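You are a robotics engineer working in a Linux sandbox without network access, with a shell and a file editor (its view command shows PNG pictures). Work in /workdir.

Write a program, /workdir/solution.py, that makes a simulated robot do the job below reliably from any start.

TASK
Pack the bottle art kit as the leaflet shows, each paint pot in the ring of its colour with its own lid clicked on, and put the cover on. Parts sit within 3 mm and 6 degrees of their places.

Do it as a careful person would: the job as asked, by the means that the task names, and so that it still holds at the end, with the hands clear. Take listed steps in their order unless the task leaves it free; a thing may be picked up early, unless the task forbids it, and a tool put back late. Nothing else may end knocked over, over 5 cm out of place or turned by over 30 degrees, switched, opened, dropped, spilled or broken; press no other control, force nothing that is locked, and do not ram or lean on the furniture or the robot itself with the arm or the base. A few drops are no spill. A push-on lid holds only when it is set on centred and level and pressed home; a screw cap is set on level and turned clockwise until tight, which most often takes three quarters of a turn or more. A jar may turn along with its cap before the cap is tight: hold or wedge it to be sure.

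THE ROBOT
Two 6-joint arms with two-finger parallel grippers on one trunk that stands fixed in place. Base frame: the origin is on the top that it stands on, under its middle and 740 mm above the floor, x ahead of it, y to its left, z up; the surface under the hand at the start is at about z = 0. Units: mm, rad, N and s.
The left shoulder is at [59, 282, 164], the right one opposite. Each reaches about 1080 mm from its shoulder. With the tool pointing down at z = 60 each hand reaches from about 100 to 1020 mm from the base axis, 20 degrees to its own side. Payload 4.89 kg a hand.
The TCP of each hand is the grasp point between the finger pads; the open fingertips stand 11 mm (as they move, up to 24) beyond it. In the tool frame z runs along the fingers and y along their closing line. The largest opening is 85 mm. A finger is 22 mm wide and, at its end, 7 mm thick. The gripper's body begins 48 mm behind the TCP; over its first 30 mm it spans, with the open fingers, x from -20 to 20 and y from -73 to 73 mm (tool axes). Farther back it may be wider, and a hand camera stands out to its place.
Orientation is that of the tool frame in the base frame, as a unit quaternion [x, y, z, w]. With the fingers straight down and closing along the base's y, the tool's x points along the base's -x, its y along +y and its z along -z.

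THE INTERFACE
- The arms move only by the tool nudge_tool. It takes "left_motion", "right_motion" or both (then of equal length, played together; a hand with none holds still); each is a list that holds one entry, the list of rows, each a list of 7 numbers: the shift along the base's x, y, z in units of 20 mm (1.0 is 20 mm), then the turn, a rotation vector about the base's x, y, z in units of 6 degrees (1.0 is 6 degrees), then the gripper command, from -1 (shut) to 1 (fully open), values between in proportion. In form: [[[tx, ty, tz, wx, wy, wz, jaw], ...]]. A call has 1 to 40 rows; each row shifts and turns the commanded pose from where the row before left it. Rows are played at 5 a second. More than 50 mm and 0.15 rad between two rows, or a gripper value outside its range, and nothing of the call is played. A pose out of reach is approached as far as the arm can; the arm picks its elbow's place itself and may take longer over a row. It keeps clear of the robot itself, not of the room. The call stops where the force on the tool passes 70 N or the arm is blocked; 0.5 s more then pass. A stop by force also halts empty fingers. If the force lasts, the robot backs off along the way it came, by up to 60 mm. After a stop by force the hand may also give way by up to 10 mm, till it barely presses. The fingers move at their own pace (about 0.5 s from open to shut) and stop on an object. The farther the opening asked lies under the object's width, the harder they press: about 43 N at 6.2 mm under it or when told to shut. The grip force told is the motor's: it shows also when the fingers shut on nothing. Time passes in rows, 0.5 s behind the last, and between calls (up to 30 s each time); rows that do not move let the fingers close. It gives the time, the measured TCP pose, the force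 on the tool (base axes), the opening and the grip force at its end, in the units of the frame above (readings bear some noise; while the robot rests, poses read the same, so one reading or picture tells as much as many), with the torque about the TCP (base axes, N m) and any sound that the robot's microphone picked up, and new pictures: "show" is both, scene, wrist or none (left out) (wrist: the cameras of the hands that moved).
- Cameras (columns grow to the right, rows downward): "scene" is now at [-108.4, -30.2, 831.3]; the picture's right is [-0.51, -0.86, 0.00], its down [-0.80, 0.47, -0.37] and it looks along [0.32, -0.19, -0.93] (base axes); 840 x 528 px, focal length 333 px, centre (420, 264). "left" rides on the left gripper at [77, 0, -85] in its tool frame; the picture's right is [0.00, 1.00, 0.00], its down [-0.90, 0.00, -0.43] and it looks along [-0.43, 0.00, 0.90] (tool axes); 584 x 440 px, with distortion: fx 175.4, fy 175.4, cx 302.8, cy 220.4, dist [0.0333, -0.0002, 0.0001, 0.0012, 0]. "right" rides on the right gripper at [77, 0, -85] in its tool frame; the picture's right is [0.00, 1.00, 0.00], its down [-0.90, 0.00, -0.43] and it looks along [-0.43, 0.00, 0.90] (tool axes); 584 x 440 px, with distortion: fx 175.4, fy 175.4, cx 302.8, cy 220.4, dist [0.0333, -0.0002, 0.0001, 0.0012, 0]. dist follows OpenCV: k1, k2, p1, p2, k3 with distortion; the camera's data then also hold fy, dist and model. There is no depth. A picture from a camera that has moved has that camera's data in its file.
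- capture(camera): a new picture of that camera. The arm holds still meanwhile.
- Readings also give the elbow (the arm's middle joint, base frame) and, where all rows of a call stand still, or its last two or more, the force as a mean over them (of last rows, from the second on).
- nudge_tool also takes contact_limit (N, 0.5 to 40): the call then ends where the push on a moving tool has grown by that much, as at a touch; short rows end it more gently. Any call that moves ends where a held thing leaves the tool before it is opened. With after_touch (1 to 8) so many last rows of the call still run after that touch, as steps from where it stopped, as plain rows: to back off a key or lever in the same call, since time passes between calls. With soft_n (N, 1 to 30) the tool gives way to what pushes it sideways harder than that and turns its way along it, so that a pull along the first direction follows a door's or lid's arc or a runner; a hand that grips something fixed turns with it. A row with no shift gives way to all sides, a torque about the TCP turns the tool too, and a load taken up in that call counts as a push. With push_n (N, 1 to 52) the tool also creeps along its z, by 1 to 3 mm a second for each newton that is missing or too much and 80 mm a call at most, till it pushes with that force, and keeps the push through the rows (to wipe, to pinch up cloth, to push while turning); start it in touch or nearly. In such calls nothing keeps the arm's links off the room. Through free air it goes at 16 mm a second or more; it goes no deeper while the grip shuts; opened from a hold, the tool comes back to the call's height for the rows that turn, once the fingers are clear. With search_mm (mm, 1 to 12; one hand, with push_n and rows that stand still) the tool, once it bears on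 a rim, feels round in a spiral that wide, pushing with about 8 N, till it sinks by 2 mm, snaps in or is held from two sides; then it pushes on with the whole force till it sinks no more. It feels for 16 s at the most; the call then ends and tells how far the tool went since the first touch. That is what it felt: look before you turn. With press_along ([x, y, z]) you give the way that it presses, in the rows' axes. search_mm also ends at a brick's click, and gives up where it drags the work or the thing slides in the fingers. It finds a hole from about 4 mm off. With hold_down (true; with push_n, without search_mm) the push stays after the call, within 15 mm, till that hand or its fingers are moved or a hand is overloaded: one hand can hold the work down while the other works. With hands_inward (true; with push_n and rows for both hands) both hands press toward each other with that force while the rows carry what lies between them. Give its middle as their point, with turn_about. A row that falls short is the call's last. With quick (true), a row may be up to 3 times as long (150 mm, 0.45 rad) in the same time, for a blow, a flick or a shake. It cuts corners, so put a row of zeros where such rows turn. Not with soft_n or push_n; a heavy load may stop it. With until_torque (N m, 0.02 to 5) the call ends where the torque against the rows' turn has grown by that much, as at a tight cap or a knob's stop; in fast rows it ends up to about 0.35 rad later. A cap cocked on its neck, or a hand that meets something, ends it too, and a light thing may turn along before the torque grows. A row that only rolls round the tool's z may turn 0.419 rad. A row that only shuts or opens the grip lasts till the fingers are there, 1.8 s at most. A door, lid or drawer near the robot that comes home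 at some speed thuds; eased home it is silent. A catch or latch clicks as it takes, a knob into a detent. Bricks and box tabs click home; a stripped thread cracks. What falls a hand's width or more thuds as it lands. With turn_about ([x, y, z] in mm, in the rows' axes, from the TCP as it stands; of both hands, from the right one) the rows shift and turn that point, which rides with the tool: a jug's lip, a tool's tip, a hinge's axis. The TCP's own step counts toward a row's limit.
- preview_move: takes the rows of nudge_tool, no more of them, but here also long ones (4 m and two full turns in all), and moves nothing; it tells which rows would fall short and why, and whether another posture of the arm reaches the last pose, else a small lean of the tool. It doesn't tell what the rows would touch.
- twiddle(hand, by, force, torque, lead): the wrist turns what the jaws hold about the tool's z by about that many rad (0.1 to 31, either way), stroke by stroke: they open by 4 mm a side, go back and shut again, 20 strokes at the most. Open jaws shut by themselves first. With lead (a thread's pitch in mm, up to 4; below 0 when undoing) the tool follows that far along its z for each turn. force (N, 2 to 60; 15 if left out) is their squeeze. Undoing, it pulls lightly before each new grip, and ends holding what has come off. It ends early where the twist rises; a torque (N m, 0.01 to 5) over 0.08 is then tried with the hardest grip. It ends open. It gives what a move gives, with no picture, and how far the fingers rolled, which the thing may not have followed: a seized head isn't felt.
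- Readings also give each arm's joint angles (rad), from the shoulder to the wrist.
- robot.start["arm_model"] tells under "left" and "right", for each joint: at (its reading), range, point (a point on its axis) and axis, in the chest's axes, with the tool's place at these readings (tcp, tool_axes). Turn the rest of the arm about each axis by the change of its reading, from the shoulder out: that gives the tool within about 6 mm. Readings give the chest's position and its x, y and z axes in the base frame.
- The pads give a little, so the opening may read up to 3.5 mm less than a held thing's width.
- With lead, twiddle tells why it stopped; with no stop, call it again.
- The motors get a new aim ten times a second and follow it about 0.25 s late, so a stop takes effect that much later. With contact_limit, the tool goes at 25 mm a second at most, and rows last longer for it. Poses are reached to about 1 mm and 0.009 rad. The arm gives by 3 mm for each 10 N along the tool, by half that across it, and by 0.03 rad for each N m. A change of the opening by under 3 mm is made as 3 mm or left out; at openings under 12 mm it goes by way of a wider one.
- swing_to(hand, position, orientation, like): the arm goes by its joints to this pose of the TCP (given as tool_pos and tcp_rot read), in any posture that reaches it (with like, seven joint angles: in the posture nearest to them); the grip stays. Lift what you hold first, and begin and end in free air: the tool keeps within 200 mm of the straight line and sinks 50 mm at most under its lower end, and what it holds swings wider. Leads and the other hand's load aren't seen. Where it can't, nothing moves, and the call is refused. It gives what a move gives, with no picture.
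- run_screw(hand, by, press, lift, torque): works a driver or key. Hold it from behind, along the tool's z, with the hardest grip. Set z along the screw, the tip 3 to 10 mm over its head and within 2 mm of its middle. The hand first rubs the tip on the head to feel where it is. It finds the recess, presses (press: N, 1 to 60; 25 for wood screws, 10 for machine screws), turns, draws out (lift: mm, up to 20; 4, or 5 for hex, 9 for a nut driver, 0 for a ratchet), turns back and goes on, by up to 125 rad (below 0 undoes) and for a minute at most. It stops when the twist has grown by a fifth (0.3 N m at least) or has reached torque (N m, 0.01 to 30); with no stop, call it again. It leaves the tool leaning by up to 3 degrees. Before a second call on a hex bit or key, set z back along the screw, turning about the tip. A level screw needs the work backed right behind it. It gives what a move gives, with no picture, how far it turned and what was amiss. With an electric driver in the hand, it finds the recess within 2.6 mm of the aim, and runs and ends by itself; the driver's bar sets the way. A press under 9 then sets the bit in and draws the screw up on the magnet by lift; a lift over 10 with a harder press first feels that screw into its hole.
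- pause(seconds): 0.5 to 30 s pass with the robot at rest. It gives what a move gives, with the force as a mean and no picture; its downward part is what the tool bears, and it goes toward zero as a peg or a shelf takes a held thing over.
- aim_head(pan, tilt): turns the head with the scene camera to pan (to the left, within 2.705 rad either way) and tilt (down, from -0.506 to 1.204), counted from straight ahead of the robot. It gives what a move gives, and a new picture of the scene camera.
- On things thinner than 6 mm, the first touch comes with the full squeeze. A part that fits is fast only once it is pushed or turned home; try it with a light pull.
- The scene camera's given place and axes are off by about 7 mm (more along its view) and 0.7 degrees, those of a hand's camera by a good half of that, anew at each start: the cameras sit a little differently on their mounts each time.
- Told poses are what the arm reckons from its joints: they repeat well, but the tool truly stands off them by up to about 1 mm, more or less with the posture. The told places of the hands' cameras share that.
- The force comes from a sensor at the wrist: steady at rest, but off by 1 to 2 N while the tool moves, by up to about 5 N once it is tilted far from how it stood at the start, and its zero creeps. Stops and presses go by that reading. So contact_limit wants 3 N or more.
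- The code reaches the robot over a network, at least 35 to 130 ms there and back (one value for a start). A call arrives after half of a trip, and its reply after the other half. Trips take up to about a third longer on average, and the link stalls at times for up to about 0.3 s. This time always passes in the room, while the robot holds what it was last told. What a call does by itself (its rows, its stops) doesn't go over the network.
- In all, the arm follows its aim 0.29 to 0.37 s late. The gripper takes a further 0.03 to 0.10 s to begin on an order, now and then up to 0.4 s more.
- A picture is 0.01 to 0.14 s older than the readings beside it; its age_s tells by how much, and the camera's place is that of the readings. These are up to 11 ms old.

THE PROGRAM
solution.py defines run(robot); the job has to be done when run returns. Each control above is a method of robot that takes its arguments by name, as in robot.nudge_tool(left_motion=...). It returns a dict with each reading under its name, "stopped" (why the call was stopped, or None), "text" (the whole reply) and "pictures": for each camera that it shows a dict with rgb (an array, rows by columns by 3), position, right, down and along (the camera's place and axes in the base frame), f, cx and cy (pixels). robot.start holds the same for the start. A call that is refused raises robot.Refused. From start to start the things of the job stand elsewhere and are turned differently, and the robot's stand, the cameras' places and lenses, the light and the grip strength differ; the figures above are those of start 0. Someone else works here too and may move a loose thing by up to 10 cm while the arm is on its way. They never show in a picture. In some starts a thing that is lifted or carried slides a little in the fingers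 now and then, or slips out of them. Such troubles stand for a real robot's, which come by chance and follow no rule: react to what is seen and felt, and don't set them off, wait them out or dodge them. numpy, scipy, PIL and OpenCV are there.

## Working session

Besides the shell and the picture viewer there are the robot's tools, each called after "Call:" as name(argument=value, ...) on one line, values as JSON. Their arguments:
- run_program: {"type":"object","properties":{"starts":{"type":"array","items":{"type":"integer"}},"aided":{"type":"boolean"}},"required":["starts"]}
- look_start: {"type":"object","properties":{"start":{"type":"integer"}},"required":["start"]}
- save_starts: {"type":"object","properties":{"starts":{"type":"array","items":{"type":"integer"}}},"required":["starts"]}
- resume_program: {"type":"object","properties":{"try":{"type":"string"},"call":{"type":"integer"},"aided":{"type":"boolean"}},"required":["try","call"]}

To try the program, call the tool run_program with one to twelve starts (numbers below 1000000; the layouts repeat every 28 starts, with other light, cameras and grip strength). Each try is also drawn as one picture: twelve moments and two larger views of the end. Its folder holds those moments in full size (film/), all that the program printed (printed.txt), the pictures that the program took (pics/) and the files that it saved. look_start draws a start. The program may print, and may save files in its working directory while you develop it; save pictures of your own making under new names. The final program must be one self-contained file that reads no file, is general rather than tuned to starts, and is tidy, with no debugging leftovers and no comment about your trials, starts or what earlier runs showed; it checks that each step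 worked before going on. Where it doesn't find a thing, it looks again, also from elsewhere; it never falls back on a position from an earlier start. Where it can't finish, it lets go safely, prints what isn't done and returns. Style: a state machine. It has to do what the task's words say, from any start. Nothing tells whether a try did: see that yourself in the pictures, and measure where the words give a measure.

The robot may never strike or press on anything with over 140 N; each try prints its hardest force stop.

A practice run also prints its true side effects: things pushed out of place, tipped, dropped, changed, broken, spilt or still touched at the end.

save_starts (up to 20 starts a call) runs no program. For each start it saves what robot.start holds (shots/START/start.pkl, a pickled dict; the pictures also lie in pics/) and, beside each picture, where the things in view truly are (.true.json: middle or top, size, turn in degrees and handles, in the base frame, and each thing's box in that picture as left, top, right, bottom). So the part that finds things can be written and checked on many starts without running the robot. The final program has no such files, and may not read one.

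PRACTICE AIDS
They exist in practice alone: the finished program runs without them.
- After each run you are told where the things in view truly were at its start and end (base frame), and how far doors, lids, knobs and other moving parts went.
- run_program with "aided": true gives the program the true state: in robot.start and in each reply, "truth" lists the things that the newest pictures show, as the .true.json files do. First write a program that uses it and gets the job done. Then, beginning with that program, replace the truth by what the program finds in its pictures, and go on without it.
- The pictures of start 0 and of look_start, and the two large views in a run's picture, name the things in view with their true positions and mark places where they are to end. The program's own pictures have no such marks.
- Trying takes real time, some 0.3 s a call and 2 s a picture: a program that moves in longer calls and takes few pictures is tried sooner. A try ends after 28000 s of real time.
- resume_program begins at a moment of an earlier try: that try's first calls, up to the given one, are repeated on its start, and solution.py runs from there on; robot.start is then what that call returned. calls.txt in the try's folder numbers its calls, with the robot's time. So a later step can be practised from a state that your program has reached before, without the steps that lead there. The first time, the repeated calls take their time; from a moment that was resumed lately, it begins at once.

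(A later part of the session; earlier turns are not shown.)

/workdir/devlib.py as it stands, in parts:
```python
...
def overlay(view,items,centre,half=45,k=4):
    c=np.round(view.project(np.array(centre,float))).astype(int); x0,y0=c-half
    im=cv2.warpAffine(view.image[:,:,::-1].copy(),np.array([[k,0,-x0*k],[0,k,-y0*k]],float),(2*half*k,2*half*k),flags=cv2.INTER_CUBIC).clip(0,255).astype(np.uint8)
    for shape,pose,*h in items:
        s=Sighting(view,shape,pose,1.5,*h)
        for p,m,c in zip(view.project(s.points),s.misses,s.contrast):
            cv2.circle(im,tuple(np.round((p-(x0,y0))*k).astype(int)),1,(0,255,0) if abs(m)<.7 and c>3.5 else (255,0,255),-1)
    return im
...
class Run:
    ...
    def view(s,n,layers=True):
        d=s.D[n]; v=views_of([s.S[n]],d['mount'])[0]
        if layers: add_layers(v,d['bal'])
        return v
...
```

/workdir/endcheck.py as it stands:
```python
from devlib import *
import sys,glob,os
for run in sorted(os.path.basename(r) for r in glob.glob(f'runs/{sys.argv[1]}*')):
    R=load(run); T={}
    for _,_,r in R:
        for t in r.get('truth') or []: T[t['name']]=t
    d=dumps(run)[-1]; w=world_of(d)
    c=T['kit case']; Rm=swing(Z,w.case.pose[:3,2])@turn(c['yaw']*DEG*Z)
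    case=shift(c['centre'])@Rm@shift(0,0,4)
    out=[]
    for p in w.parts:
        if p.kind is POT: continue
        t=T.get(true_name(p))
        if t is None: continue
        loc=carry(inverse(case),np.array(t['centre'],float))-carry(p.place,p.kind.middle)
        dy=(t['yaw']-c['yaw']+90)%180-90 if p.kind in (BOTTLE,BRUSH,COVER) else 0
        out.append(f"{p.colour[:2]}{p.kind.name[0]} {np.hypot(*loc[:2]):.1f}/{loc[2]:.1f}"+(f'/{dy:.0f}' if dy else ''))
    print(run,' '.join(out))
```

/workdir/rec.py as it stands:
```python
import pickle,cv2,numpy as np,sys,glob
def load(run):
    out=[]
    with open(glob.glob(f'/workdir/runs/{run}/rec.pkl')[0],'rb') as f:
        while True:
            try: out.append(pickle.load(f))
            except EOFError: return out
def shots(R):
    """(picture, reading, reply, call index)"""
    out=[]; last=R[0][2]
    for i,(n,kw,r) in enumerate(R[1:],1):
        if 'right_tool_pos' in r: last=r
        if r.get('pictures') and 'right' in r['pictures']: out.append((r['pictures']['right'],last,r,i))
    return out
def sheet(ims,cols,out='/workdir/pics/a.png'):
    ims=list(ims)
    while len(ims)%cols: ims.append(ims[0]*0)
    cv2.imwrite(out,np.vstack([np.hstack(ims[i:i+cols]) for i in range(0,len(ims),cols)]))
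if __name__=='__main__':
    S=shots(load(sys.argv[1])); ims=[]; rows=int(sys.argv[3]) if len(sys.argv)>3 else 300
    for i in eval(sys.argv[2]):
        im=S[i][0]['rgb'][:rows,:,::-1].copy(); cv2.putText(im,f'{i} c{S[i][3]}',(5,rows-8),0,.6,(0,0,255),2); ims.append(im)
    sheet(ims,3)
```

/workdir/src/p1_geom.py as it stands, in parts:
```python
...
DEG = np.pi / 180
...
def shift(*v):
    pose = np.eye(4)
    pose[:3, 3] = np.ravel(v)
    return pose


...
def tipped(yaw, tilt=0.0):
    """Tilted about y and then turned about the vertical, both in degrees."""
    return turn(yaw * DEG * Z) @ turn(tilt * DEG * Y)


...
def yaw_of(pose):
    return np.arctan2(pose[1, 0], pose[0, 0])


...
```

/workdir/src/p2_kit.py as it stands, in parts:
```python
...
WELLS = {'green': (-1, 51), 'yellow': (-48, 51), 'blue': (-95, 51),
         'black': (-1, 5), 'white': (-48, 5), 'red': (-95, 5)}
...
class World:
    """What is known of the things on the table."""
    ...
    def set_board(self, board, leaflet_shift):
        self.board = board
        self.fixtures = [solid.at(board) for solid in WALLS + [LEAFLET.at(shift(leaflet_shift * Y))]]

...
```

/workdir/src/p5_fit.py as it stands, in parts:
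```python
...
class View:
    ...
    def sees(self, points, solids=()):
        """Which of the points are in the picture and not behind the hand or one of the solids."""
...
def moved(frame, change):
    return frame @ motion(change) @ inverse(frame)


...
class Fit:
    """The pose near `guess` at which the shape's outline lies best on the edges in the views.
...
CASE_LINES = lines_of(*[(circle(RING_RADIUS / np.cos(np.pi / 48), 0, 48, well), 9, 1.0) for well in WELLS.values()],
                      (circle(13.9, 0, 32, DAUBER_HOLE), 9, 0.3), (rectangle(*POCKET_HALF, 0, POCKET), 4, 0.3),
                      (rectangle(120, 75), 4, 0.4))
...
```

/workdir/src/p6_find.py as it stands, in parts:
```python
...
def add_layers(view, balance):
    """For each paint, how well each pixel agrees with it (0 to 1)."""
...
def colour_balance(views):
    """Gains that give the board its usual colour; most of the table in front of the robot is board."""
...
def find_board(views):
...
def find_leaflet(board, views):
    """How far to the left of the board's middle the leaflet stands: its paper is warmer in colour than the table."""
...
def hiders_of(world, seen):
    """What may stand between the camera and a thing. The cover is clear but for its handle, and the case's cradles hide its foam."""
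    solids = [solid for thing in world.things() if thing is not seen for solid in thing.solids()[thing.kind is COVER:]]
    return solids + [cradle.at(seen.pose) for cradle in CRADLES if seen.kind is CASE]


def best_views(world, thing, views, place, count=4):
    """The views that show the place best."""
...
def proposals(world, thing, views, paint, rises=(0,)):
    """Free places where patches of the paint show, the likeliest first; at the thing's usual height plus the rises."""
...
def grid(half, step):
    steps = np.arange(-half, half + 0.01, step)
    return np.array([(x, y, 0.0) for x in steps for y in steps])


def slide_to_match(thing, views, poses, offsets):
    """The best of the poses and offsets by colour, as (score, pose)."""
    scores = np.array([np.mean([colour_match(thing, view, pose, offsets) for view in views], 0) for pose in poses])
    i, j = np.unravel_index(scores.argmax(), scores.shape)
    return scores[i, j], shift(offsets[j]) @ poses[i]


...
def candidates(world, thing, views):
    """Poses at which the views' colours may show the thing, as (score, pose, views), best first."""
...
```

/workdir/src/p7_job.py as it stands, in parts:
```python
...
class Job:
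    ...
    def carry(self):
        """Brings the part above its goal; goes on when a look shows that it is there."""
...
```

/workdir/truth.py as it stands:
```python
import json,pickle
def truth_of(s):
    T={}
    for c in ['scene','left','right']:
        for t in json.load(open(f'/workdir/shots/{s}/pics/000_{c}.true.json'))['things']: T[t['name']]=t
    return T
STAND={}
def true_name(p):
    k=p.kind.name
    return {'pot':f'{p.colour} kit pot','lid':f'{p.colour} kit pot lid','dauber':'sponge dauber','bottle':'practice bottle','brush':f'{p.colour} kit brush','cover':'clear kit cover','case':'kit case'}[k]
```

Call:
run_program(starts=[136,137,138,139,140,141,142,143], aided=true)

```text
start 136: the program ran to its end; ended at 233 s after 152 calls; force stops 0; side effects: none; picture: runs/032_start136/film.png
truly, at the start (base frame, mm): kit case middle [262.0, -178.0, 26.0], turned -90.0 degrees; blue kit pot middle [231.0, 61.0, 24.0], turned -103.0 degrees; yellow kit pot middle [66.0, -107.0, 15.0], turned 156.0 degrees; green kit pot middle [287.0, 123.0, 24.0], turned -22.0 degrees; red kit pot middle [123.0, 37.0, 15.0], turned 168.0 degrees; white kit pot middle [193.0, 194.0, 24.0], turned -48.0 degrees; black kit pot middle [297.0, 200.0, 24.0], turned -98.0 degrees; practice bottle middle [432.0, -110.0, 19.0], turned 124.0 degrees; sponge dauber middle [405.0, -201.0, 29.0], turned 99.0 degrees; orange kit brush middle [222.0, -447.0, 24.0], turned -90.0 degrees; purple kit brush middle [273.0, -447.0, 24.0], turned -90.0 degrees; clear kit cover middle [417.0, -458.0, 45.0], turned -90.0 degrees; blue kit pot lid middle [467.0, 95.0, 14.0], turned 91.0 degrees; yellow kit pot lid middle [356.0, 220.0, 14.0], turned 149.0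 degrees; green kit pot lid middle [362.0, 28.0, 14.0], turned -10.0 degrees; red kit pot lid middle [456.0, -3.0, 14.0], turned -110.0 degrees
truly, at the end (base frame, mm): kit case middle [262.0, -178.0, 26.0], turned -90.0 degrees; blue kit pot middle [231.0, 61.0, 24.0], turned -103.0 degrees; yellow kit pot middle [66.0, -107.0, 15.0], turned 156.0 degrees; green kit pot middle [287.0, 123.0, 24.0], turned -22.0 degrees; red kit pot middle [123.0, 37.0, 15.0], turned 168.0 degrees; white kit pot middle [193.0, 194.0, 24.0], turned -48.0 degrees; black kit pot middle [297.0, 200.0, 24.0], turned -98.0 degrees; practice bottle middle [432.0, -110.0, 19.0], turned 124.0 degrees; sponge dauber middle [405.0, -201.0, 29.0], turned 99.0 degrees; purple kit brush middle [273.0, -447.0, 24.0], turned -90.0 degrees; clear kit cover middle [417.0, -458.0, 45.0], turned -90.0 degrees; blue kit pot lid middle [467.0, 95.0, 14.0], turned 91.0 degrees; yellow kit pot lid middle [356.0, 220.0, 14.0], turned 149.0 degrees; green kit pot lid middle [362.0, 28.0, 14.0], turned -10.0 degrees; red kit pot lid middle [456.0, -3.0, 14.0], turned -110.0 degrees; white kit pot lid middle [500.0, 177.0, 14.0], turned -75.0 degrees
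Cannot go on: the board and the case are not found.
Not done: green pot, yellow pot, blue pot, green lid, yellow lid, blue lid, black pot, white pot, red pot, black lid, white lid, red lid, sponge dauber, white bottle, purple brush, orange brush, clear cover.

start 137: the program ran to its end; ended at 579 s after 357 calls; force stops 0; side effects: none; picture: runs/032_start137/film.png
truly, at the start (base frame, mm): kit case middle [262.0, -78.0, 26.0], turned -90.0 degrees; blue kit pot middle [326.0, 182.0, 24.0], turned -82.0 degrees; yellow kit pot middle [-8.0, 112.0, 15.0], turned 1.0 degrees; green kit pot middle [246.0, 192.0, 24.0], turned -162.0 degrees; red kit pot middle [185.0, 260.0, 24.0], turned 167.0 degrees; white kit pot middle [201.0, 326.0, 24.0], turned 131.0 degrees; black kit pot middle [249.0, 268.0, 24.0], turned -57.0 degrees; practice bottle middle [446.0, 25.0, 19.0], turned 0.0 degrees; sponge dauber middle [457.0, -107.0, 29.0], turned -176.0 degrees; orange kit brush middle [222.0, -348.0, 24.0], turned -90.0 degrees; purple kit brush middle [272.0, -348.0, 24.0], turned -90.0 degrees; clear kit cover middle [417.0, -358.0, 45.0], turned -90.0 degrees; blue kit pot lid middle [399.0, -77.0, 14.0], turned -63.0 degrees; yellow kit pot lid middle [514.0, 241.0, 11.0], turned -118.0 degrees; green kit pot lid middle [374.0, 165.0, 14.0], turned 165.0 degrees; red kit pot lid middle [381.0, 337.0, 14.0], turned -66.0 degrees
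truly, at the end (base frame, mm): kit case middle [262.0, -78.0, 26.0], turned -90.0 degrees; blue kit pot middle [314.0, 18.0, 33.0], turned -41.0 degrees; green kit pot middle [314.0, -76.0, 33.0], turned -161.0 degrees; black kit pot middle [268.0, -76.0, 33.0], turned 138.0 degrees; practice bottle middle [283.0, -168.0, 33.0], turned -89.0 degrees; sponge dauber middle [290.0, -119.0, 38.0], turned -10.0 degrees; orange kit brush middle [228.0, -81.0, 40.0], turned -90.0 degrees; purple kit brush middle [202.0, -82.0, 40.0], turned -90.0 degrees; clear kit cover middle [263.0, -78.0, 54.0], turned -90.0 degrees; blue kit pot lid middle [314.0, 18.0, 46.0], turned 57.0 degrees; yellow kit pot lid middle [314.0, -30.0, 46.0], turned -159.0 degrees; green kit pot lid middle [314.0, -76.0, 46.0], turned 45.0 degrees; red kit pot lid middle [267.0, 18.0, 46.0], turned -81.0 degrees; white kit pot lid middle [268.0, -29.0, 46.0], turned 92.0 degrees; black kit pot lid middle [268.0, -76.0, 46.0], turned 28.0 degrees; kit project board middle [337.0, -78.0, 14.0], turned -90.0 degrees
Setback: the yellow lid has shifted between the fingers.
The kit is packed and covered.

start 138: the program ran to its end; ended at 452 s after 195 calls; force stops 0; side effects: none; picture: runs/032_start138/film.png
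truly, at the start (base frame, mm): kit case middle [190.0, -164.0, 26.0], turned -1.0 degrees; blue kit pot middle [239.0, 223.0, 24.0], turned -2.0 degrees; yellow kit pot middle [90.0, 58.0, 15.0], turned 149.0 degrees; green kit pot middle [284.0, 277.0, 24.0], turned 134.0 degrees; red kit pot middle [216.0, 127.0, 24.0], turned 139.0 degrees; white kit pot middle [181.0, 187.0, 24.0], turned -104.0 degrees; black kit pot middle [277.0, 127.0, 24.0], turned 29.0 degrees; practice bottle middle [490.0, 235.0, 19.0], turned 178.0 degrees; sponge dauber middle [456.0, -170.0, 29.0], turned -82.0 degrees; orange kit brush middle [222.0, -347.0, 24.0], turned -90.0 degrees; purple kit brush middle [272.0, -347.0, 24.0], turned -90.0 degrees; clear kit cover middle [417.0, -358.0, 45.0], turned -90.0 degrees; blue kit pot lid middle [469.0, 94.0, 14.0], turned 105.0 degrees; yellow kit pot lid middle [357.0, 266.0, 14.0], turned -140.0 degrees; green kit pot lid middle [472.0, -30.0, 14.0], turned -2.0 degrees; red kit pot lid middle [419.0, -15.0, 14.0], turned 176.0 degrees
truly, at the end (base frame, mm): kit case middle [190.0, -164.0, 26.0], turned -1.0 degrees; blue kit pot middle [239.0, 223.0, 24.0], turned -2.0 degrees; yellow kit pot middle [90.0, 58.0, 15.0], turned 149.0 degrees; green kit pot middle [190.0, -113.0, 33.0], turned -138.0 degrees; red kit pot middle [216.0, 127.0, 24.0], turned 139.0 degrees; white kit pot middle [181.0, 187.0, 24.0], turned -104.0 degrees; black kit pot middle [277.0, 127.0, 24.0], turned 29.0 degrees; practice bottle middle [490.0, 235.0, 19.0], turned 178.0 degrees; sponge dauber middle [456.0, -170.0, 29.0], turned -82.0 degrees; orange kit brush middle [222.0, -347.0, 24.0], turned -90.0 degrees; purple kit brush middle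 [272.0, -347.0, 24.0], turned -90.0 degrees; clear kit cover middle [417.0, -358.0, 45.0], turned -90.0 degrees; blue kit pot lid middle [469.0, 94.0, 14.0], turned 105.0 degrees; yellow kit pot lid middle [357.0, 266.0, 14.0], turned -140.0 degrees; green kit pot lid middle [472.0, -30.0, 14.0], turned -2.0 degrees; red kit pot lid middle [419.0, -15.0, 14.0], turned 176.0 degrees
Cannot go on: the yellow pot does not go into its place.
Not done: yellow pot, blue pot, green lid, yellow lid, blue lid, black pot, white pot, red pot, black lid, white lid, red lid, sponge dauber, white bottle, purple brush, orange brush, clear cover.

start 139: the program ran to its end; ended at 596 s after 361 calls; force stops 0; side effects: none; picture: runs/032_start139/film.png
truly, at the start (base frame, mm): kit case middle [262.0, -78.0, 26.0], turned -90.0 degrees; blue kit pot middle [302.0, 189.0, 24.0], turned -57.0 degrees; yellow kit pot middle [28.0, 80.0, 15.0], turned -63.0 degrees; green kit pot middle [243.0, 83.0, 24.0], turned 78.0 degrees; red kit pot middle [222.0, 272.0, 24.0], turned 107.0 degrees; black kit pot middle [307.0, 92.0, 24.0], turned 175.0 degrees; practice bottle middle [389.0, 45.0, 19.0], turned -1.0 degrees; sponge dauber middle [421.0, -273.0, 29.0], turned 42.0 degrees; orange kit brush middle [222.0, -348.0, 24.0], turned -90.0 degrees; purple kit brush middle [272.0, -348.0, 24.0], turned -90.0 degrees; clear kit cover middle [442.0, -407.0, 45.0], turned 178.0 degrees; blue kit pot lid middle [359.0, 299.0, 14.0], turned -63.0 degrees; yellow kit pot lid middle [493.0, 255.0, 14.0], turned 80.0 degrees; green kit pot lid middle [456.0, 313.0, 14.0], turned 101.0 degrees; red kit pot lid middle [452.0, 74.0, 14.0], turned 169.0 degrees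; white kit pot lid middle [405.0, 192.0, 14.0], turned 138.0 degrees
truly, at the end (base frame, mm): kit case middle [262.0, -78.0, 26.0], turned -90.0 degrees; blue kit pot middle [313.0, 18.0, 33.0], turned -11.0 degrees; black kit pot middle [268.0, -76.0, 33.0], turned 26.0 degrees; practice bottle middle [284.0, -168.0, 33.0], turned -90.0 degrees; sponge dauber middle [291.0, -119.0, 38.0], turned -138.0 degrees; orange kit brush middle [228.0, -82.0, 40.0], turned -90.0 degrees; purple kit brush middle [203.0, -81.0, 40.0], turned -90.0 degrees; clear kit cover middle [262.0, -78.0, 54.0], turned -90.0 degrees; blue kit pot lid middle [313.0, 18.0, 46.0], turned 27.0 degrees; yellow kit pot lid middle [314.0, -29.0, 46.0], turned 80.0 degrees; green kit pot lid middle [314.0, -76.0, 46.0], turned -34.0 degrees; red kit pot lid middle [267.0, 18.0, 46.0], turned 154.0 degrees; white kit pot lid middle [267.0, -28.0, 46.0], turned 108.0 degrees; black kit pot lid middle [268.0, -76.0, 46.0], turned -57.0 degrees; kit project board middle [337.0, -78.0, 14.0], turned -90.0 degrees; art kit leaflet middle [619.0, -54.0, 133.0], turned -87.0 degrees
Setback: the white bottle slipped out of the fingers.
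The kit is packed and covered.

start 140: the program ran to its end; ended at 564 s after 346 calls; force stops 0; side effects: none; picture: runs/032_start140/film.png
truly, at the start (base frame, mm): kit case middle [230.0, -128.0, 26.0], turned -1.0 degrees; blue kit pot middle [280.0, 193.0, 24.0], turned 5.0 degrees; yellow kit pot middle [108.0, 4.0, 15.0], turned 123.0 degrees; green kit pot middle [279.0, 107.0, 24.0], turned -107.0 degrees; red kit pot middle [132.0, 116.0, 15.0], turned 90.0 degrees; white kit pot middle [186.0, 101.0, 24.0], turned 95.0 degrees; black kit pot middle [263.0, 34.0, 24.0], turned -178.0 degrees; practice bottle middle [399.0, 56.0, 19.0], turned 33.0 degrees; sponge dauber middle [452.0, -242.0, 29.0], turned 178.0 degrees; orange kit brush middle [222.0, -448.0, 24.0], turned -90.0 degrees; purple kit brush middle [272.0, -448.0, 24.0], turned -90.0 degrees; clear kit cover middle [417.0, -458.0, 45.0], turned -90.0 degrees; blue kit pot lid middle [448.0, 233.0, 14.0], turned 64.0 degrees; yellow kit pot lid middle [380.0, 238.0, 14.0], turned -60.0 degrees; green kit pot lid middle [421.0, 152.0, 14.0], turned -24.0 degrees; red kit pot lid middle [483.0, 81.0, 14.0], turned -14.0 degrees
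truly, at the end (base frame, mm): kit case middle [231.0, -128.0, 26.0], turned -1.0 degrees; blue kit pot middle [137.0, -74.0, 33.0], turned 49.0 degrees; green kit pot middle [231.0, -76.0, 33.0], turned -18.0 degrees; black kit pot middle [231.0, -122.0, 33.0], turned -13.0 degrees; practice bottle middle [321.0, -109.0, 33.0], turned -1.0 degrees; sponge dauber middle [274.0, -101.0, 38.0], turned 43.0 degrees; orange kit brush middle [235.0, -162.0, 40.0], turned -1.0 degrees; purple kit brush middle [234.0, -188.0, 40.0], turned -1.0 degrees; clear kit cover middle [231.0, -127.0, 54.0], turned -1.0 degrees; blue kit pot lid middle [137.0, -74.0, 46.0], turned 124.0 degrees; yellow kit pot lid middle [184.0, -75.0, 46.0], turned -16.0 degrees; green kit pot lid middle [231.0, -76.0, 46.0], turned -129.0 degrees; red kit pot lid middle [136.0, -121.0, 46.0], turned -150.0 degrees; white kit pot lid middle [184.0, -121.0, 46.0], turned 61.0 degrees; black kit pot lid middle [231.0, -122.0, 46.0], turned 135.0 degrees; kit project board middle [337.0, -178.0, 14.0], turned -90.0 degrees
Setback: the white pot has shifted between the fingers.
The kit is packed and covered.

start 141: the program ran to its end; ended at 667 s after 385 calls; force stops 0; side effects: none; picture: runs/032_start141/film.png
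truly, at the start (base frame, mm): kit case middle [155.0, -31.0, 25.0], turned -89.0 degrees; blue kit pot middle [259.0, 256.0, 24.0], turned 55.0 degrees; yellow kit pot middle [179.0, 126.0, 24.0], turned -7.0 degrees; green kit pot middle [241.0, 152.0, 24.0], turned -30.0 degrees; red kit pot middle [38.0, 123.0, 15.0], turned -99.0 degrees; white kit pot middle [190.0, 306.0, 24.0], turned -4.0 degrees; black kit pot middle [287.0, 112.0, 24.0], turned -90.0 degrees; practice bottle middle [450.0, 20.0, 19.0], turned -11.0 degrees; sponge dauber middle [426.0, -162.0, 29.0], turned 94.0 degrees; orange kit brush middle [222.0, -348.0, 24.0], turned -90.0 degrees; purple kit brush middle [272.0, -348.0, 24.0], turned -90.0 degrees; clear kit cover middle [417.0, -358.0, 45.0], turned -90.0 degrees; blue kit pot lid middle [445.0, 211.0, 14.0], turned 53.0 degrees; yellow kit pot lid middle [451.0, 336.0, 14.0], turned -90.0 degrees; green kit pot lid middle [500.0, 266.0, 14.0], turned 77.0 degrees; red kit pot lid middle [466.0, -68.0, 14.0], turned -66.0 degrees
truly, at the end (base frame, mm): kit case middle [183.0, -32.0, 26.0], turned -88.0 degrees; practice bottle middle [205.0, -122.0, 33.0], turned -89.0 degrees; sponge dauber middle [212.0, -73.0, 38.0], turned -85.0 degrees; orange kit brush middle [148.0, -37.0, 40.0], turned -88.0 degrees; purple kit brush middle [123.0, -38.0, 40.0], turned -88.0 degrees; clear kit cover middle [183.0, -32.0, 54.0], turned -89.0 degrees; blue kit pot lid middle [231.0, 65.0, 46.0], turned 69.0 degrees; yellow kit pot lid middle [232.0, 18.0, 46.0], turned 17.0 degrees; green kit pot lid middle [234.0, -29.0, 46.0], turned -42.0 degrees; red kit pot lid middle [185.0, 63.0, 46.0], turned 67.0 degrees; white kit pot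 lid middle [187.0, 17.0, 46.0], turned -127.0 degrees; black kit pot lid middle [188.0, -32.0, 46.0], turned 29.0 degrees; kit project board middle [337.0, -78.0, 14.0], turned -90.0 degrees
Setback: the green lid has shifted between the fingers.
Setback: the black lid has shifted between the fingers.
Setback: the red lid has shifted between the fingers.
The kit is packed and covered.

start 142: the program ran to its end; ended at 575 s after 345 calls; force stops 0; side effects: none; picture: runs/032_start142/film.png
truly, at the start (base frame, mm): kit case middle [262.0, -128.0, 26.0], turned -90.0 degrees; blue kit pot middle [332.0, 113.0, 24.0], turned -46.0 degrees; yellow kit pot middle [179.0, 58.0, 24.0], turned -113.0 degrees; green kit pot middle [285.0, 245.0, 24.0], turned -173.0 degrees; red kit pot middle [194.0, 283.0, 24.0], turned 140.0 degrees; white kit pot middle [83.0, 163.0, 15.0], turned 161.0 degrees; black kit pot middle [114.0, -47.0, 15.0], turned 25.0 degrees; practice bottle middle [449.0, 68.0, 19.0], turned 88.0 degrees; sponge dauber middle [382.0, -194.0, 29.0], turned 163.0 degrees; orange kit brush middle [222.0, -397.0, 24.0], turned -90.0 degrees; purple kit brush middle [273.0, -397.0, 24.0], turned -90.0 degrees; clear kit cover middle [373.0, -406.0, 45.0], turned 89.0 degrees; blue kit pot lid middle [418.0, 267.0, 14.0], turned -135.0 degrees; yellow kit pot lid middle [441.0, -84.0, 14.0], turned -25.0 degrees; green kit pot lid middle [372.0, 176.0, 14.0], turned -20.0 degrees; red kit pot lid middle [496.0, 175.0, 14.0], turned 163.0 degrees
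truly, at the end (base frame, mm): kit case middle [263.0, -127.0, 26.0], turned -90.0 degrees; blue kit pot middle [314.0, -31.0, 33.0], turned 0.0 degrees; green kit pot middle [314.0, -126.0, 33.0], turned -173.0 degrees; practice bottle middle [283.0, -218.0, 33.0], turned -90.0 degrees; sponge dauber middle [291.0, -170.0, 38.0], turned -31.0 degrees; orange kit brush middle [229.0, -132.0, 40.0], turned -90.0 degrees; purple kit brush middle [203.0, -132.0, 40.0], turned -89.0 degrees; clear kit cover middle [263.0, -128.0, 54.0], turned -90.0 degrees; blue kit pot lid middle [314.0, -31.0, 46.0], turned -90.0 degrees; yellow kit pot lid middle [314.0, -79.0, 46.0], turned 35.0 degrees; green kit pot lid middle [314.0, -126.0, 46.0], turned -156.0 degrees; red kit pot lid middle [268.0, -31.0, 46.0], turned 118.0 degrees; white kit pot lid middle [268.0, -79.0, 46.0], turned -59.0 degrees; black kit pot lid middle [269.0, -126.0, 46.0], turned -96.0 degrees; kit project board middle [337.0, -128.0, 14.0], turned -90.0 degrees; art kit leaflet middle [611.0, -140.0, 133.0], turned -90.0 degrees
The kit is packed and covered.

start 143: the program ran to its end; ended at 572 s after 342 calls; force stops 0; side effects: none; picture: runs/032_start143/film.png
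truly, at the start (base frame, mm): kit case middle [217.0, -45.0, 26.0], turned -8.0 degrees; blue kit pot middle [297.0, 207.0, 24.0], turned -132.0 degrees; yellow kit pot middle [46.0, 121.0, 15.0], turned 74.0 degrees; green kit pot middle [304.0, 307.0, 24.0], turned 85.0 degrees; red kit pot middle [222.0, 242.0, 24.0], turned -90.0 degrees; white kit pot middle [169.0, 167.0, 24.0], turned -76.0 degrees; black kit pot middle [224.0, 187.0, 24.0], turned 35.0 degrees; practice bottle middle [431.0, -48.0, 19.0], turned -5.0 degrees; sponge dauber middle [355.0, -170.0, 29.0], turned -180.0 degrees; orange kit brush middle [222.0, -348.0, 24.0], turned -90.0 degrees; purple kit brush middle [272.0, -348.0, 24.0], turned -90.0 degrees; clear kit cover middle [417.0, -358.0, 45.0], turned -90.0 degrees; blue kit pot lid middle [388.0, 177.0, 14.0], turned -94.0 degrees; yellow kit pot lid middle [455.0, 246.0, 14.0], turned 134.0 degrees; green kit pot lid middle [430.0, 301.0, 14.0], turned -5.0 degrees; red kit pot lid middle [479.0, 83.0, 14.0], turned 176.0 degrees
truly, at the end (base frame, mm): kit case middle [218.0, -45.0, 26.0], turned -8.0 degrees; blue kit pot middle [131.0, 20.0, 33.0], turned -34.0 degrees; green kit pot middle [225.0, 6.0, 33.0], turned 167.0 degrees; practice bottle middle [310.0, -37.0, 33.0], turned -9.0 degrees; sponge dauber middle [263.0, -23.0, 38.0], turned 37.0 degrees; orange kit brush middle [217.0, -79.0, 40.0], turned -8.0 degrees; purple kit brush middle [214.0, -105.0, 40.0], turned -8.0 degrees; clear kit cover middle [218.0, -45.0, 54.0], turned -8.0 degrees; blue kit pot lid middle [131.0, 20.0, 46.0], turned 3.0 degrees; yellow kit pot lid middle [179.0, 13.0, 46.0], turned -159.0 degrees; green kit pot lid middle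 [225.0, 6.0, 46.0], turned -148.0 degrees; red kit pot lid middle [125.0, -26.0, 46.0], turned -11.0 degrees; white kit pot lid middle [172.0, -33.0, 46.0], turned 1.0 degrees; black kit pot lid middle [218.0, -39.0, 46.0], turned -6.0 degrees; kit project board middle [337.0, -78.0, 14.0], turned -90.0 degrees; art kit leaflet middle [616.0, -107.0, 133.0], turned -92.0 degrees
The kit is packed and covered.
```

```bash
cd /workdir; python3 endcheck.py 032 2>&1 | tail -8; cat runs/032_start136/log.txt | cut -c1-200 | head -20; echo; sed -n '/CHOOSE yellow pot/,$p' runs/032_start138/log.txt | cut -c1-200 | head -30
```

```text
032_start136 grl 210.8/-32.3 yel 352.6/-32.3 bll 235.4/-32.3 rel 205.2/-32.3 spd 116.6/-9.0 whb 217.2/-13.5/34 pub 273.4/-16.7 orb 264.1/-16.7 clc 320.0/-9.0
032_start137 grl 1.4/-0.2 yel 1.0/-0.2 bll 1.4/-0.1 rel 1.0/-0.2 spd 1.0/-0.0 whb 0.0/0.4/1 pub 1.0/-0.8 orb 2.0/-0.7 clc 1.0/0.0
032_start138 grl 294.1/-32.8 yel 434.5/-33.7 bll 425.9/-33.2 rel 353.8/-32.8 spd 226.0/-9.0 whb 433.6/-14.8/-1 pub 145.6/-16.2/-89 orb 151.5/-16.1/-89 clc 298.6/-8.5/-89
032_start139 grl 1.4/-0.4 yel 1.4/-0.3 bll 1.0/-0.2 whl 2.0/-0.2 rel 1.0/-0.1 spd 1.4/-0.1 whb 1.0/0.3 pub 2.2/-0.6 orb 1.0/-0.7 clc 0.1/-0.0
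032_start140 grl 1.0/-0.2 yel 1.2/-0.0 bll 1.3/0.2 rel 0.3/0.1 spd 0.6/-0.2 whb 0.5/0.1 pub 0.9/-0.8 orb 0.3/-0.8 clc 1.0/0.0
032_start141 grl 0.2/-0.3 yel 0.4/-0.2 bll 0.4/-0.1 rel 0.4/-0.1 spd 0.4/-0.1 whb 2.3/0.3/-1 pub 1.1/-0.7 orb 1.7/-0.7 clc 0.1/-0.0/-1
032_start142 grl 0.0/-0.3 yel 0.0/-0.2 bll 1.0/-0.1 rel 1.0/-0.2 spd 1.0/-0.0 whb 1.4/0.4 pub 0.0/-0.8/1 orb 0.0/-0.7 clc 1.0/-0.0
032_start143 grl 1.1/-0.4 yel 1.8/-0.1 bll 1.3/0.2 rel 1.0/0.2 spd 0.4/-0.3 whb 0.3/-0.0/-1 pub 0.5/-0.7 orb 1.2/-0.7 clc 0.2/-0.0
STUCK 151 the board and the case are not found

CHOOSE yellow pot 54 105 [177.54, -18.38, 0.18]
  plan yellow pot cost 2.71 lean [0.0] open 46 spot None
  look 56 False 0.53 101.3 [0.08, -0.4, 0.02] [89.61, 56.45, 15.63] T[90, 58, 15] y149 t0
LOST yellow pot
found yellow pot 0.61 0.71 [89.54, 57.07, 15.31] tilt 0.0 False T[90, 58, 15] y149 t0
CHOOSE yellow pot 64 115 [177.75, -18.68, 0.18]
  plan yellow pot cost 2.75 lean [0.0] open 46 spot None
  look 66 False 0.43 101.28 [-0.0, -0.27, 0.01] [89.54, 56.8, 15.31] T[90, 58, 15] y149 t0
LOST yellow pot
found yellow pot 0.61 0.68 [89.56, 57.21, 15.65] tilt 0.0 False T[90, 58, 15] y149 t0
CHOOSE yellow pot 74 140 [177.88, -18.34, 0.18]
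  plan yellow pot cost 2.71 lean [0.0] open 46 spot None
  look 76 False 0.45 101.44 [0.03, -0.71, -0.01] [89.59, 56.51, 15.64] T[90, 58, 15] y149 t0
LOST yellow pot
found yellow pot 0.6 0.64 [89.43, 57.05, 15.45] tilt 0.0 False T[90, 58, 15] y149 t0
CHOOSE yellow pot 84 166 [177.77, -18.54, 0.18]
  plan yellow pot cost 2.73 lean [0.0] open 46 spot None
  look 86 False 0.48 101.16 [0.18, -0.35, -0.03] [89.6, 56.7, 15.41] T[90, 58, 15] y149 t0
LOST yellow pot
found yellow pot 0.6 0.65 [89.45, 57.05, 15.54] tilt 0.0 False T[90, 58, 15] y149 t0
CHOOSE yellow pot 94 190 [177.76, -18.45, 0.18]
  plan yellow pot cost 2.73 lean [0.0] open 46 spot None
  look 96 False 0.42 101.26 [-0.11, -0.34, 0.0] [89.34, 56.71, 15.54] T[90, 58, 15] y149 t0
LOST yellow pot
found yellow pot 0.6 0.65 [89.44, 57.16, 15.45] tilt 0.0 False T[90, 58, 15] y149 t0
CHOOSE yellow pot 104 215 [177.87, -18.54, 0.18]
  plan yellow pot cost 2.73 lean [0.0] open 46 spot None
  look 106 False 0.47 101.4 [-0.11, -0.33, 0.0] [89.33, 56.83, 15.45] T[90, 58, 15] y149 t0
LOST yellow pot
found yellow pot 0.6 0.63 [89.55, 57.26, 15.27] tilt 0.0 False T[90, 58, 15] y149 t0
```

```bash
cd /workdir && cat > t49.py <<'E'
from devlib import *
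r=Run('032_start136'); ns=sorted(r.D)
print([(n,r.D[n]['state'][:5],r.D[n]['board'] is not None,r.D[n]['case'] is not None) for n in ns][:40])
V=[r.view(n,False) for n in ns[1:15]]
bal=colour_balance(V); print(bal)
for v in V: add_layers(v,bal)
b=find_board(V); print(b)
ims=[V[i].image[:,:,::-1].astype(np.uint8) for i in (1,2,11)]
ims2=[cv2.cvtColor((V[i].layers['wood'].astype(float)*255).astype(np.uint8),cv2.COLOR_GRAY2BGR) for i in (1,2,11)]
cv2.imwrite('pics/a.png',np.vstack([np.hstack(ims),np.hstack(ims2)]))
E
python3 t49.py
```

```text
[(2, 'look_', False, False), (5, 'look_', False, False), (7, 'look_', False, False), (9, 'look_', False, False), (11, 'look_', False, False), (13, 'look_', False, False), (15, 'look_', False, False), (17, 'look_', False, False), (19, 'look_', False, False), (21, 'look_', False, False), (23, 'look_', False, False), (25, 'look_', False, False), (27, 'look_', False, False), (29, 'look_', False, False), (31, 'look_', False, False), (33, 'check', True, True), (35, 'check', True, True), (37, 'check', True, True), (39, 'check', True, True), (41, 'look_', True, True), (43, 'look_', True, True), (45, 'look_', True, True), (47, 'look_', True, True), (49, 'look_', True, True), (51, 'look_', True, True), (53, 'look_', True, True), (55, 'look_', True, True), (57, 'look_', True, True), (59, 'look_', True, True), (61, 'look_', True, True), (63, 'look_', True, True), (65, 'look_', True, True), (67, 'look_', True, True), (69, 'look_', True, True), (71, 'look_', True, True), (73, 'look_', True, True), (75, 'look_', True, True), (77, 'look_', True, True), (79, 'look_', True, True), (81, 'look_', True, True)]
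[0.98 1.   1.08]
[[   1.     -0.      0.    492.59]
 [   0.      1.     -0.   -166.86]
 [  -0.      0.      1.     -0.  ]
 [   0.      0.      0.      1.  ]]
```

View /workdir/pics/a.png

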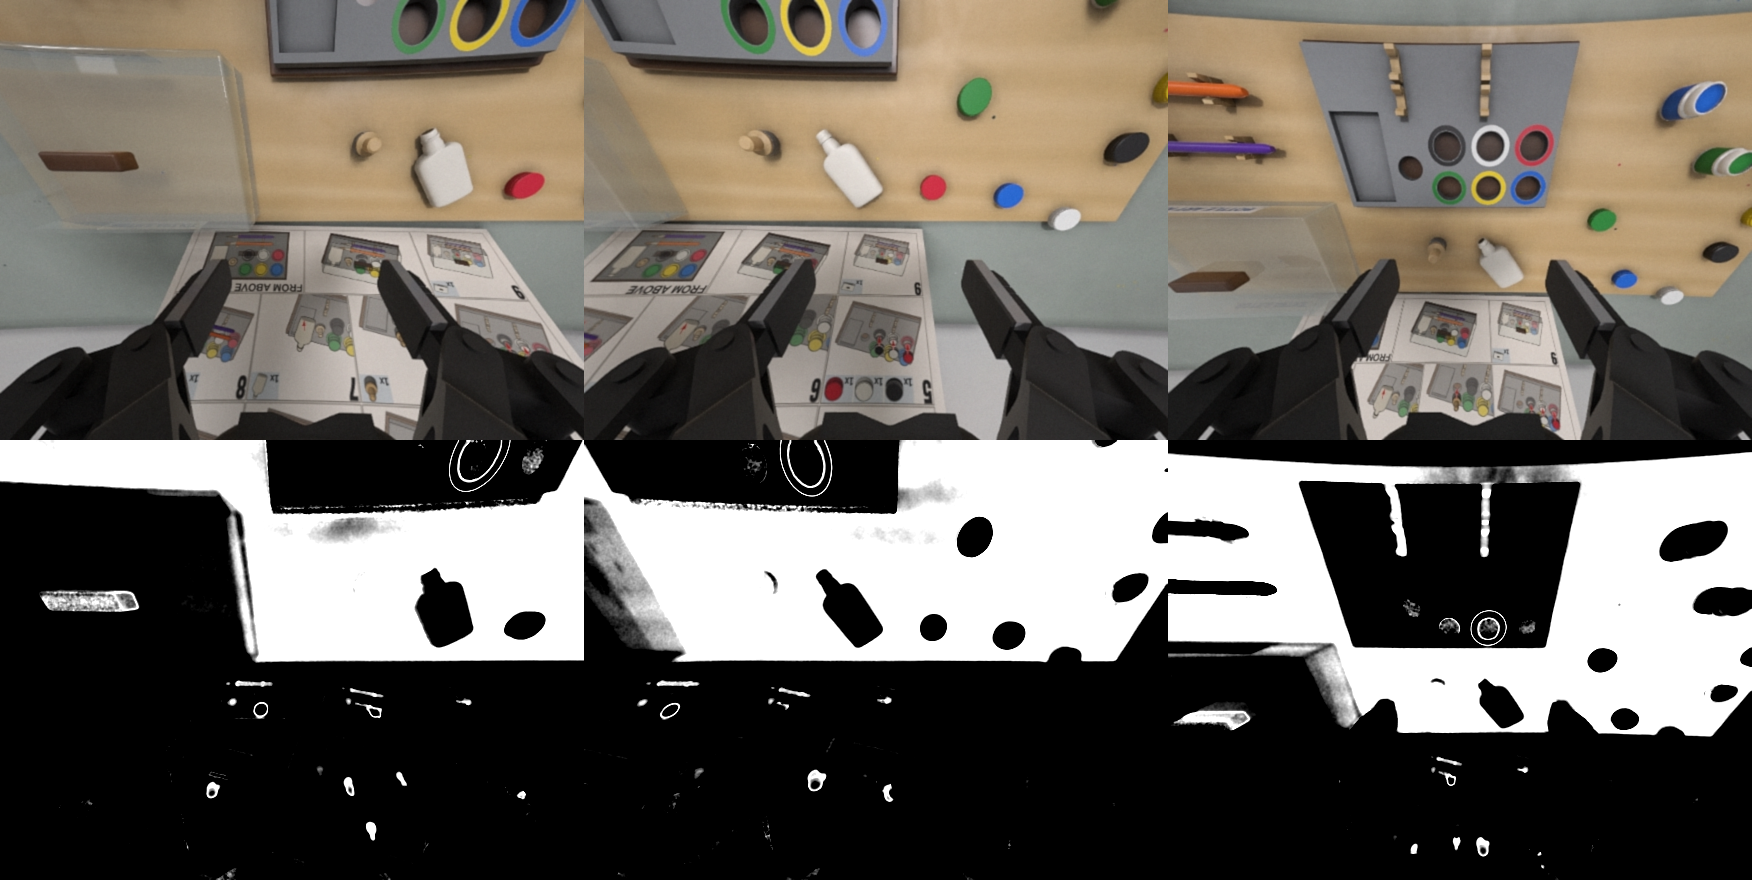

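```bash
cd /workdir && cat > t50.py <<'E'
from devlib import *
r=Run('032_start136'); ns=sorted(r.D)
cs=[n for n in ns if r.D[n]['state']=='check_camera']
ims=[]
for n in cs:
    d=r.D[n]; w=World(); w.board=d['board']; w.case.pose=d['case']; v=r.view(n)
    g=w.case.pose
    offsets = np.vstack([grid(18, 2) + z * Z for z in range(-15, 16, 3)])
    rocked = [moved(shift(g[:3, 3]), np.r_[0, 0, 0, 0, angle * DEG, 0]) @ g for angle in (-4, 0, 4)]
    sc,pose = slide_to_match(w.case, [v], rocked, offsets)
    fit = Fit(CASE_LINES, pose, [v], pose, (4, 4, 6, 3, 3, 3), hiders_of(w, w.case), (3, 3, 2.5, 2.5, 2, 2, 1.5, 1.5))
    print(n,g[:3,3].round(),round(yaw_of(g)/DEG),v.sees(carry(g, [(*well, 0) for well in WELLS.values()])).sum(),round(sc,2),(pose-g)[:3,3],'%.2f'%fit.support,fit.change*(1,1,1,57,57,57))
    if len(ims)<4: ims.append(overlay(v,[(CASE_LINES,fit.pose)],g[:3,3],half=150,k=1.5) if 0 else cv2.resize(overlay(v,[(CASE_LINES,fit.pose)],g[:3,3],half=150,k=2),(440,440)))
cv2.imwrite('pics/a.png',np.hstack(ims))
E
python3 t50.py; grep -h calibrated runs/0[23]*/log.txt | tr -d '[],' | awk '{printf "%s: %.0f %.0f %.0f | %.1f %.1f %.1f\n",$2,$3,$4,$5,$6,$7,$8}' | awk '{s=sqrt($2*$2+$3*$3+$4*$4); if (s>8 || $1+0<7) print s, $0}' | sort -n | tail
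```

```text
33 [413. 207.  30.] 34 6 0.16 [  8.  -2. -15.] 0.26 [-2.12 -0.06 -1.08  0.18 -1.29 -1.91]
35 [413. 207.  30.] 34 6 0.2 [  6.  -4. -15.] 0.24 [-0.56  0.5  -0.68 -0.24  0.66 -0.41]
37 [413. 207.  30.] 34 6 0.21 [  8.  -2. -15.] 0.28 [ 0.04 -0.19 -2.1  -2.65 -1.45 -0.92]
39 [413. 207.  30.] 34 6 0.2 [ 12.  -2. -15.] 0.25 [-0.69 -2.12 -3.39  1.24 -0.42 -2.23]
89 [415. 200.  30.] 36 6 0.18 [  6.   8. -15.] 0.24 [-2.45 -1.8   0.    1.74 -1.56 -1.48]
91 [415. 200.  30.] 36 6 0.18 [  6.   8. -12.] 0.25 [-1.3   0.89 -3.5  -0.36  0.73 -2.51]
93 [415. 200.  30.] 36 6 0.19 [  6.   6. -15.] 0.21 [ 1.2  -1.   -3.2   2.14 -0.23 -0.78]
95 [415. 200.  30.] 36 6 0.18 [  8.   4. -15.] 0.21 [ 0.21 -1.13 -3.59  1.37  0.05  0.7 ]
145 [415. 200.  30.] 36 6 0.17 [  6.   8. -15.] 0.25 [-2.61 -1.78 -0.11  2.73 -2.05 -1.14]
147 [415. 200.  30.] 36 6 0.18 [  6.  10. -15.] 0.28 [-0.78 -0.31 -3.16 -0.21  1.83 -2.49]
149 [415. 200.  30.] 36 6 0.19 [  6.   8. -15.] 0.24 [ 1.62 -2.73 -5.34 -1.91  1.93 -1.36]
151 [415. 200.  30.] 36 6 0.17 [  8.   8. -15.] 0.23 [-0.57 -1.74  1.13  2.07  0.46 -0.19]
6.48074 6: -5 -4 -1 | -0.1 -0.3 -0.3
8.24621 7: -2 -0 8 | 0.2 -0.2 0.3
8.30662 8: -1 -2 8 | -0.1 0.1 -0.3
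8.30662 8: 1 2 8 | -0.1 0.2 -0.2
8.48528 11: 2 -2 -8 | -0.1 -0.2 0.1
8.544 7: -0 -3 -8 | -0.2 -0.1 0.1
8.94427 11: 4 0 8 | 0.2 -0.6 -0.2
9 9: 1 4 -8 | -0.0 0.5 0.2
9.11043 10: 5 -7 -3 | -0.2 0.3 -0.2
```

View /workdir/pics/a.png

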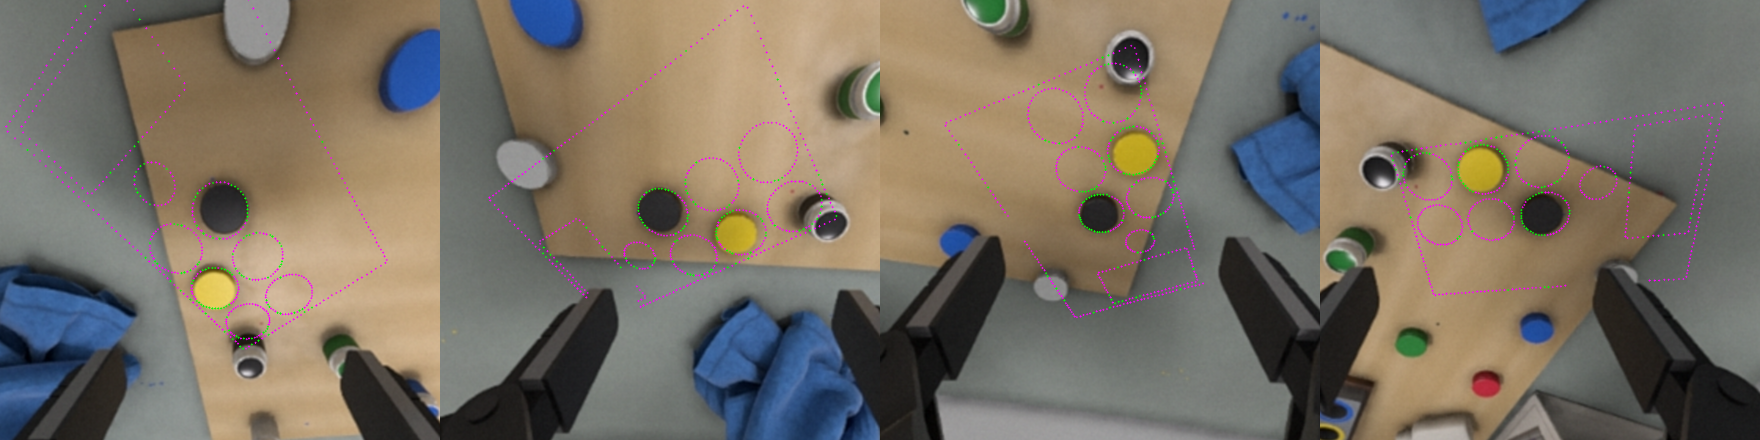

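```bash
cd /workdir && cat > t51.py <<'E'
from devlib import *
import time
r=Run('032_start136'); ns=sorted(r.D)
V=[r.view(n,False) for n in ns[1:15]]
bal=colour_balance(V)
for v in V: add_layers(v,bal)
w=World(); b=find_board(V); w.set_board(b,find_leaflet(b,V))
print([p.round() for p in proposals(w,w.case,V,'yellow')])
t=time.time(); C=candidates(w,w.case,V); print(time.time()-t)
for s,p,sh in C: print(round(s,2),p[:3,3].round(),round(yaw_of(p)/DEG))
true=shift(262,-178,30)@tipped(-90)
for v in best_views(w,w.case,V,carry(true,(-48,51,0)),6):
    offsets = np.vstack([grid(24, 2) + z * Z for z in range(-24, 25, 3)])
    s,p=slide_to_match(w.case,[v],[true],offsets); s0,p0=slide_to_match(w.case,[v],[true],grid(24,2))
    print(v.eye.round(),round(s,2),(p-true)[:3,3],round(s0,2),(p0-true)[:3,3])
E
python3 t51.py
```

```text
[array([353., 211.,  30.]), array([346., 224.,  30.]), array([ 304., -136.,   30.]), array([  51., -107.,   30.]), array([ 317., -129.,   30.]), array([ 308., -151.,   30.]), array([ 306., -116.,   30.]), array([ 586., -340.,   30.]), array([ 61., -94.,  30.]), array([  53., -120.,   30.]), array([ 586., -278.,   30.])]
4.069350481033325
0.13 [413. 207.  30.] 34
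0.11 [ 256. -175.   30.] -90
0.1 [ 279. -190.   30.] -72
[ 248. -149.  255.] 0.87 [-8.  2. 21.] 0.33 [-4.  6.  0.]
[390. -61. 257.] 0.49 [-8.  2. 18.] 0.2 [-14.  -4.   0.]
[ 388. -268.  257.] 0.5 [-8.  2. 18.] 0.24 [-14.  14.   0.]
[ 109. -129.  256.] 0.93 [-6.  2. 18.] 0.37 [8. 0. 0.]
[250. 101. 257.] 0.94 [-8.  2. 18.] 0.4 [ -4. -20.   0.]
[ 250. -399.  257.] 0.72 [-8.  0. 21.] 0.36 [-4. 24.  0.]
```

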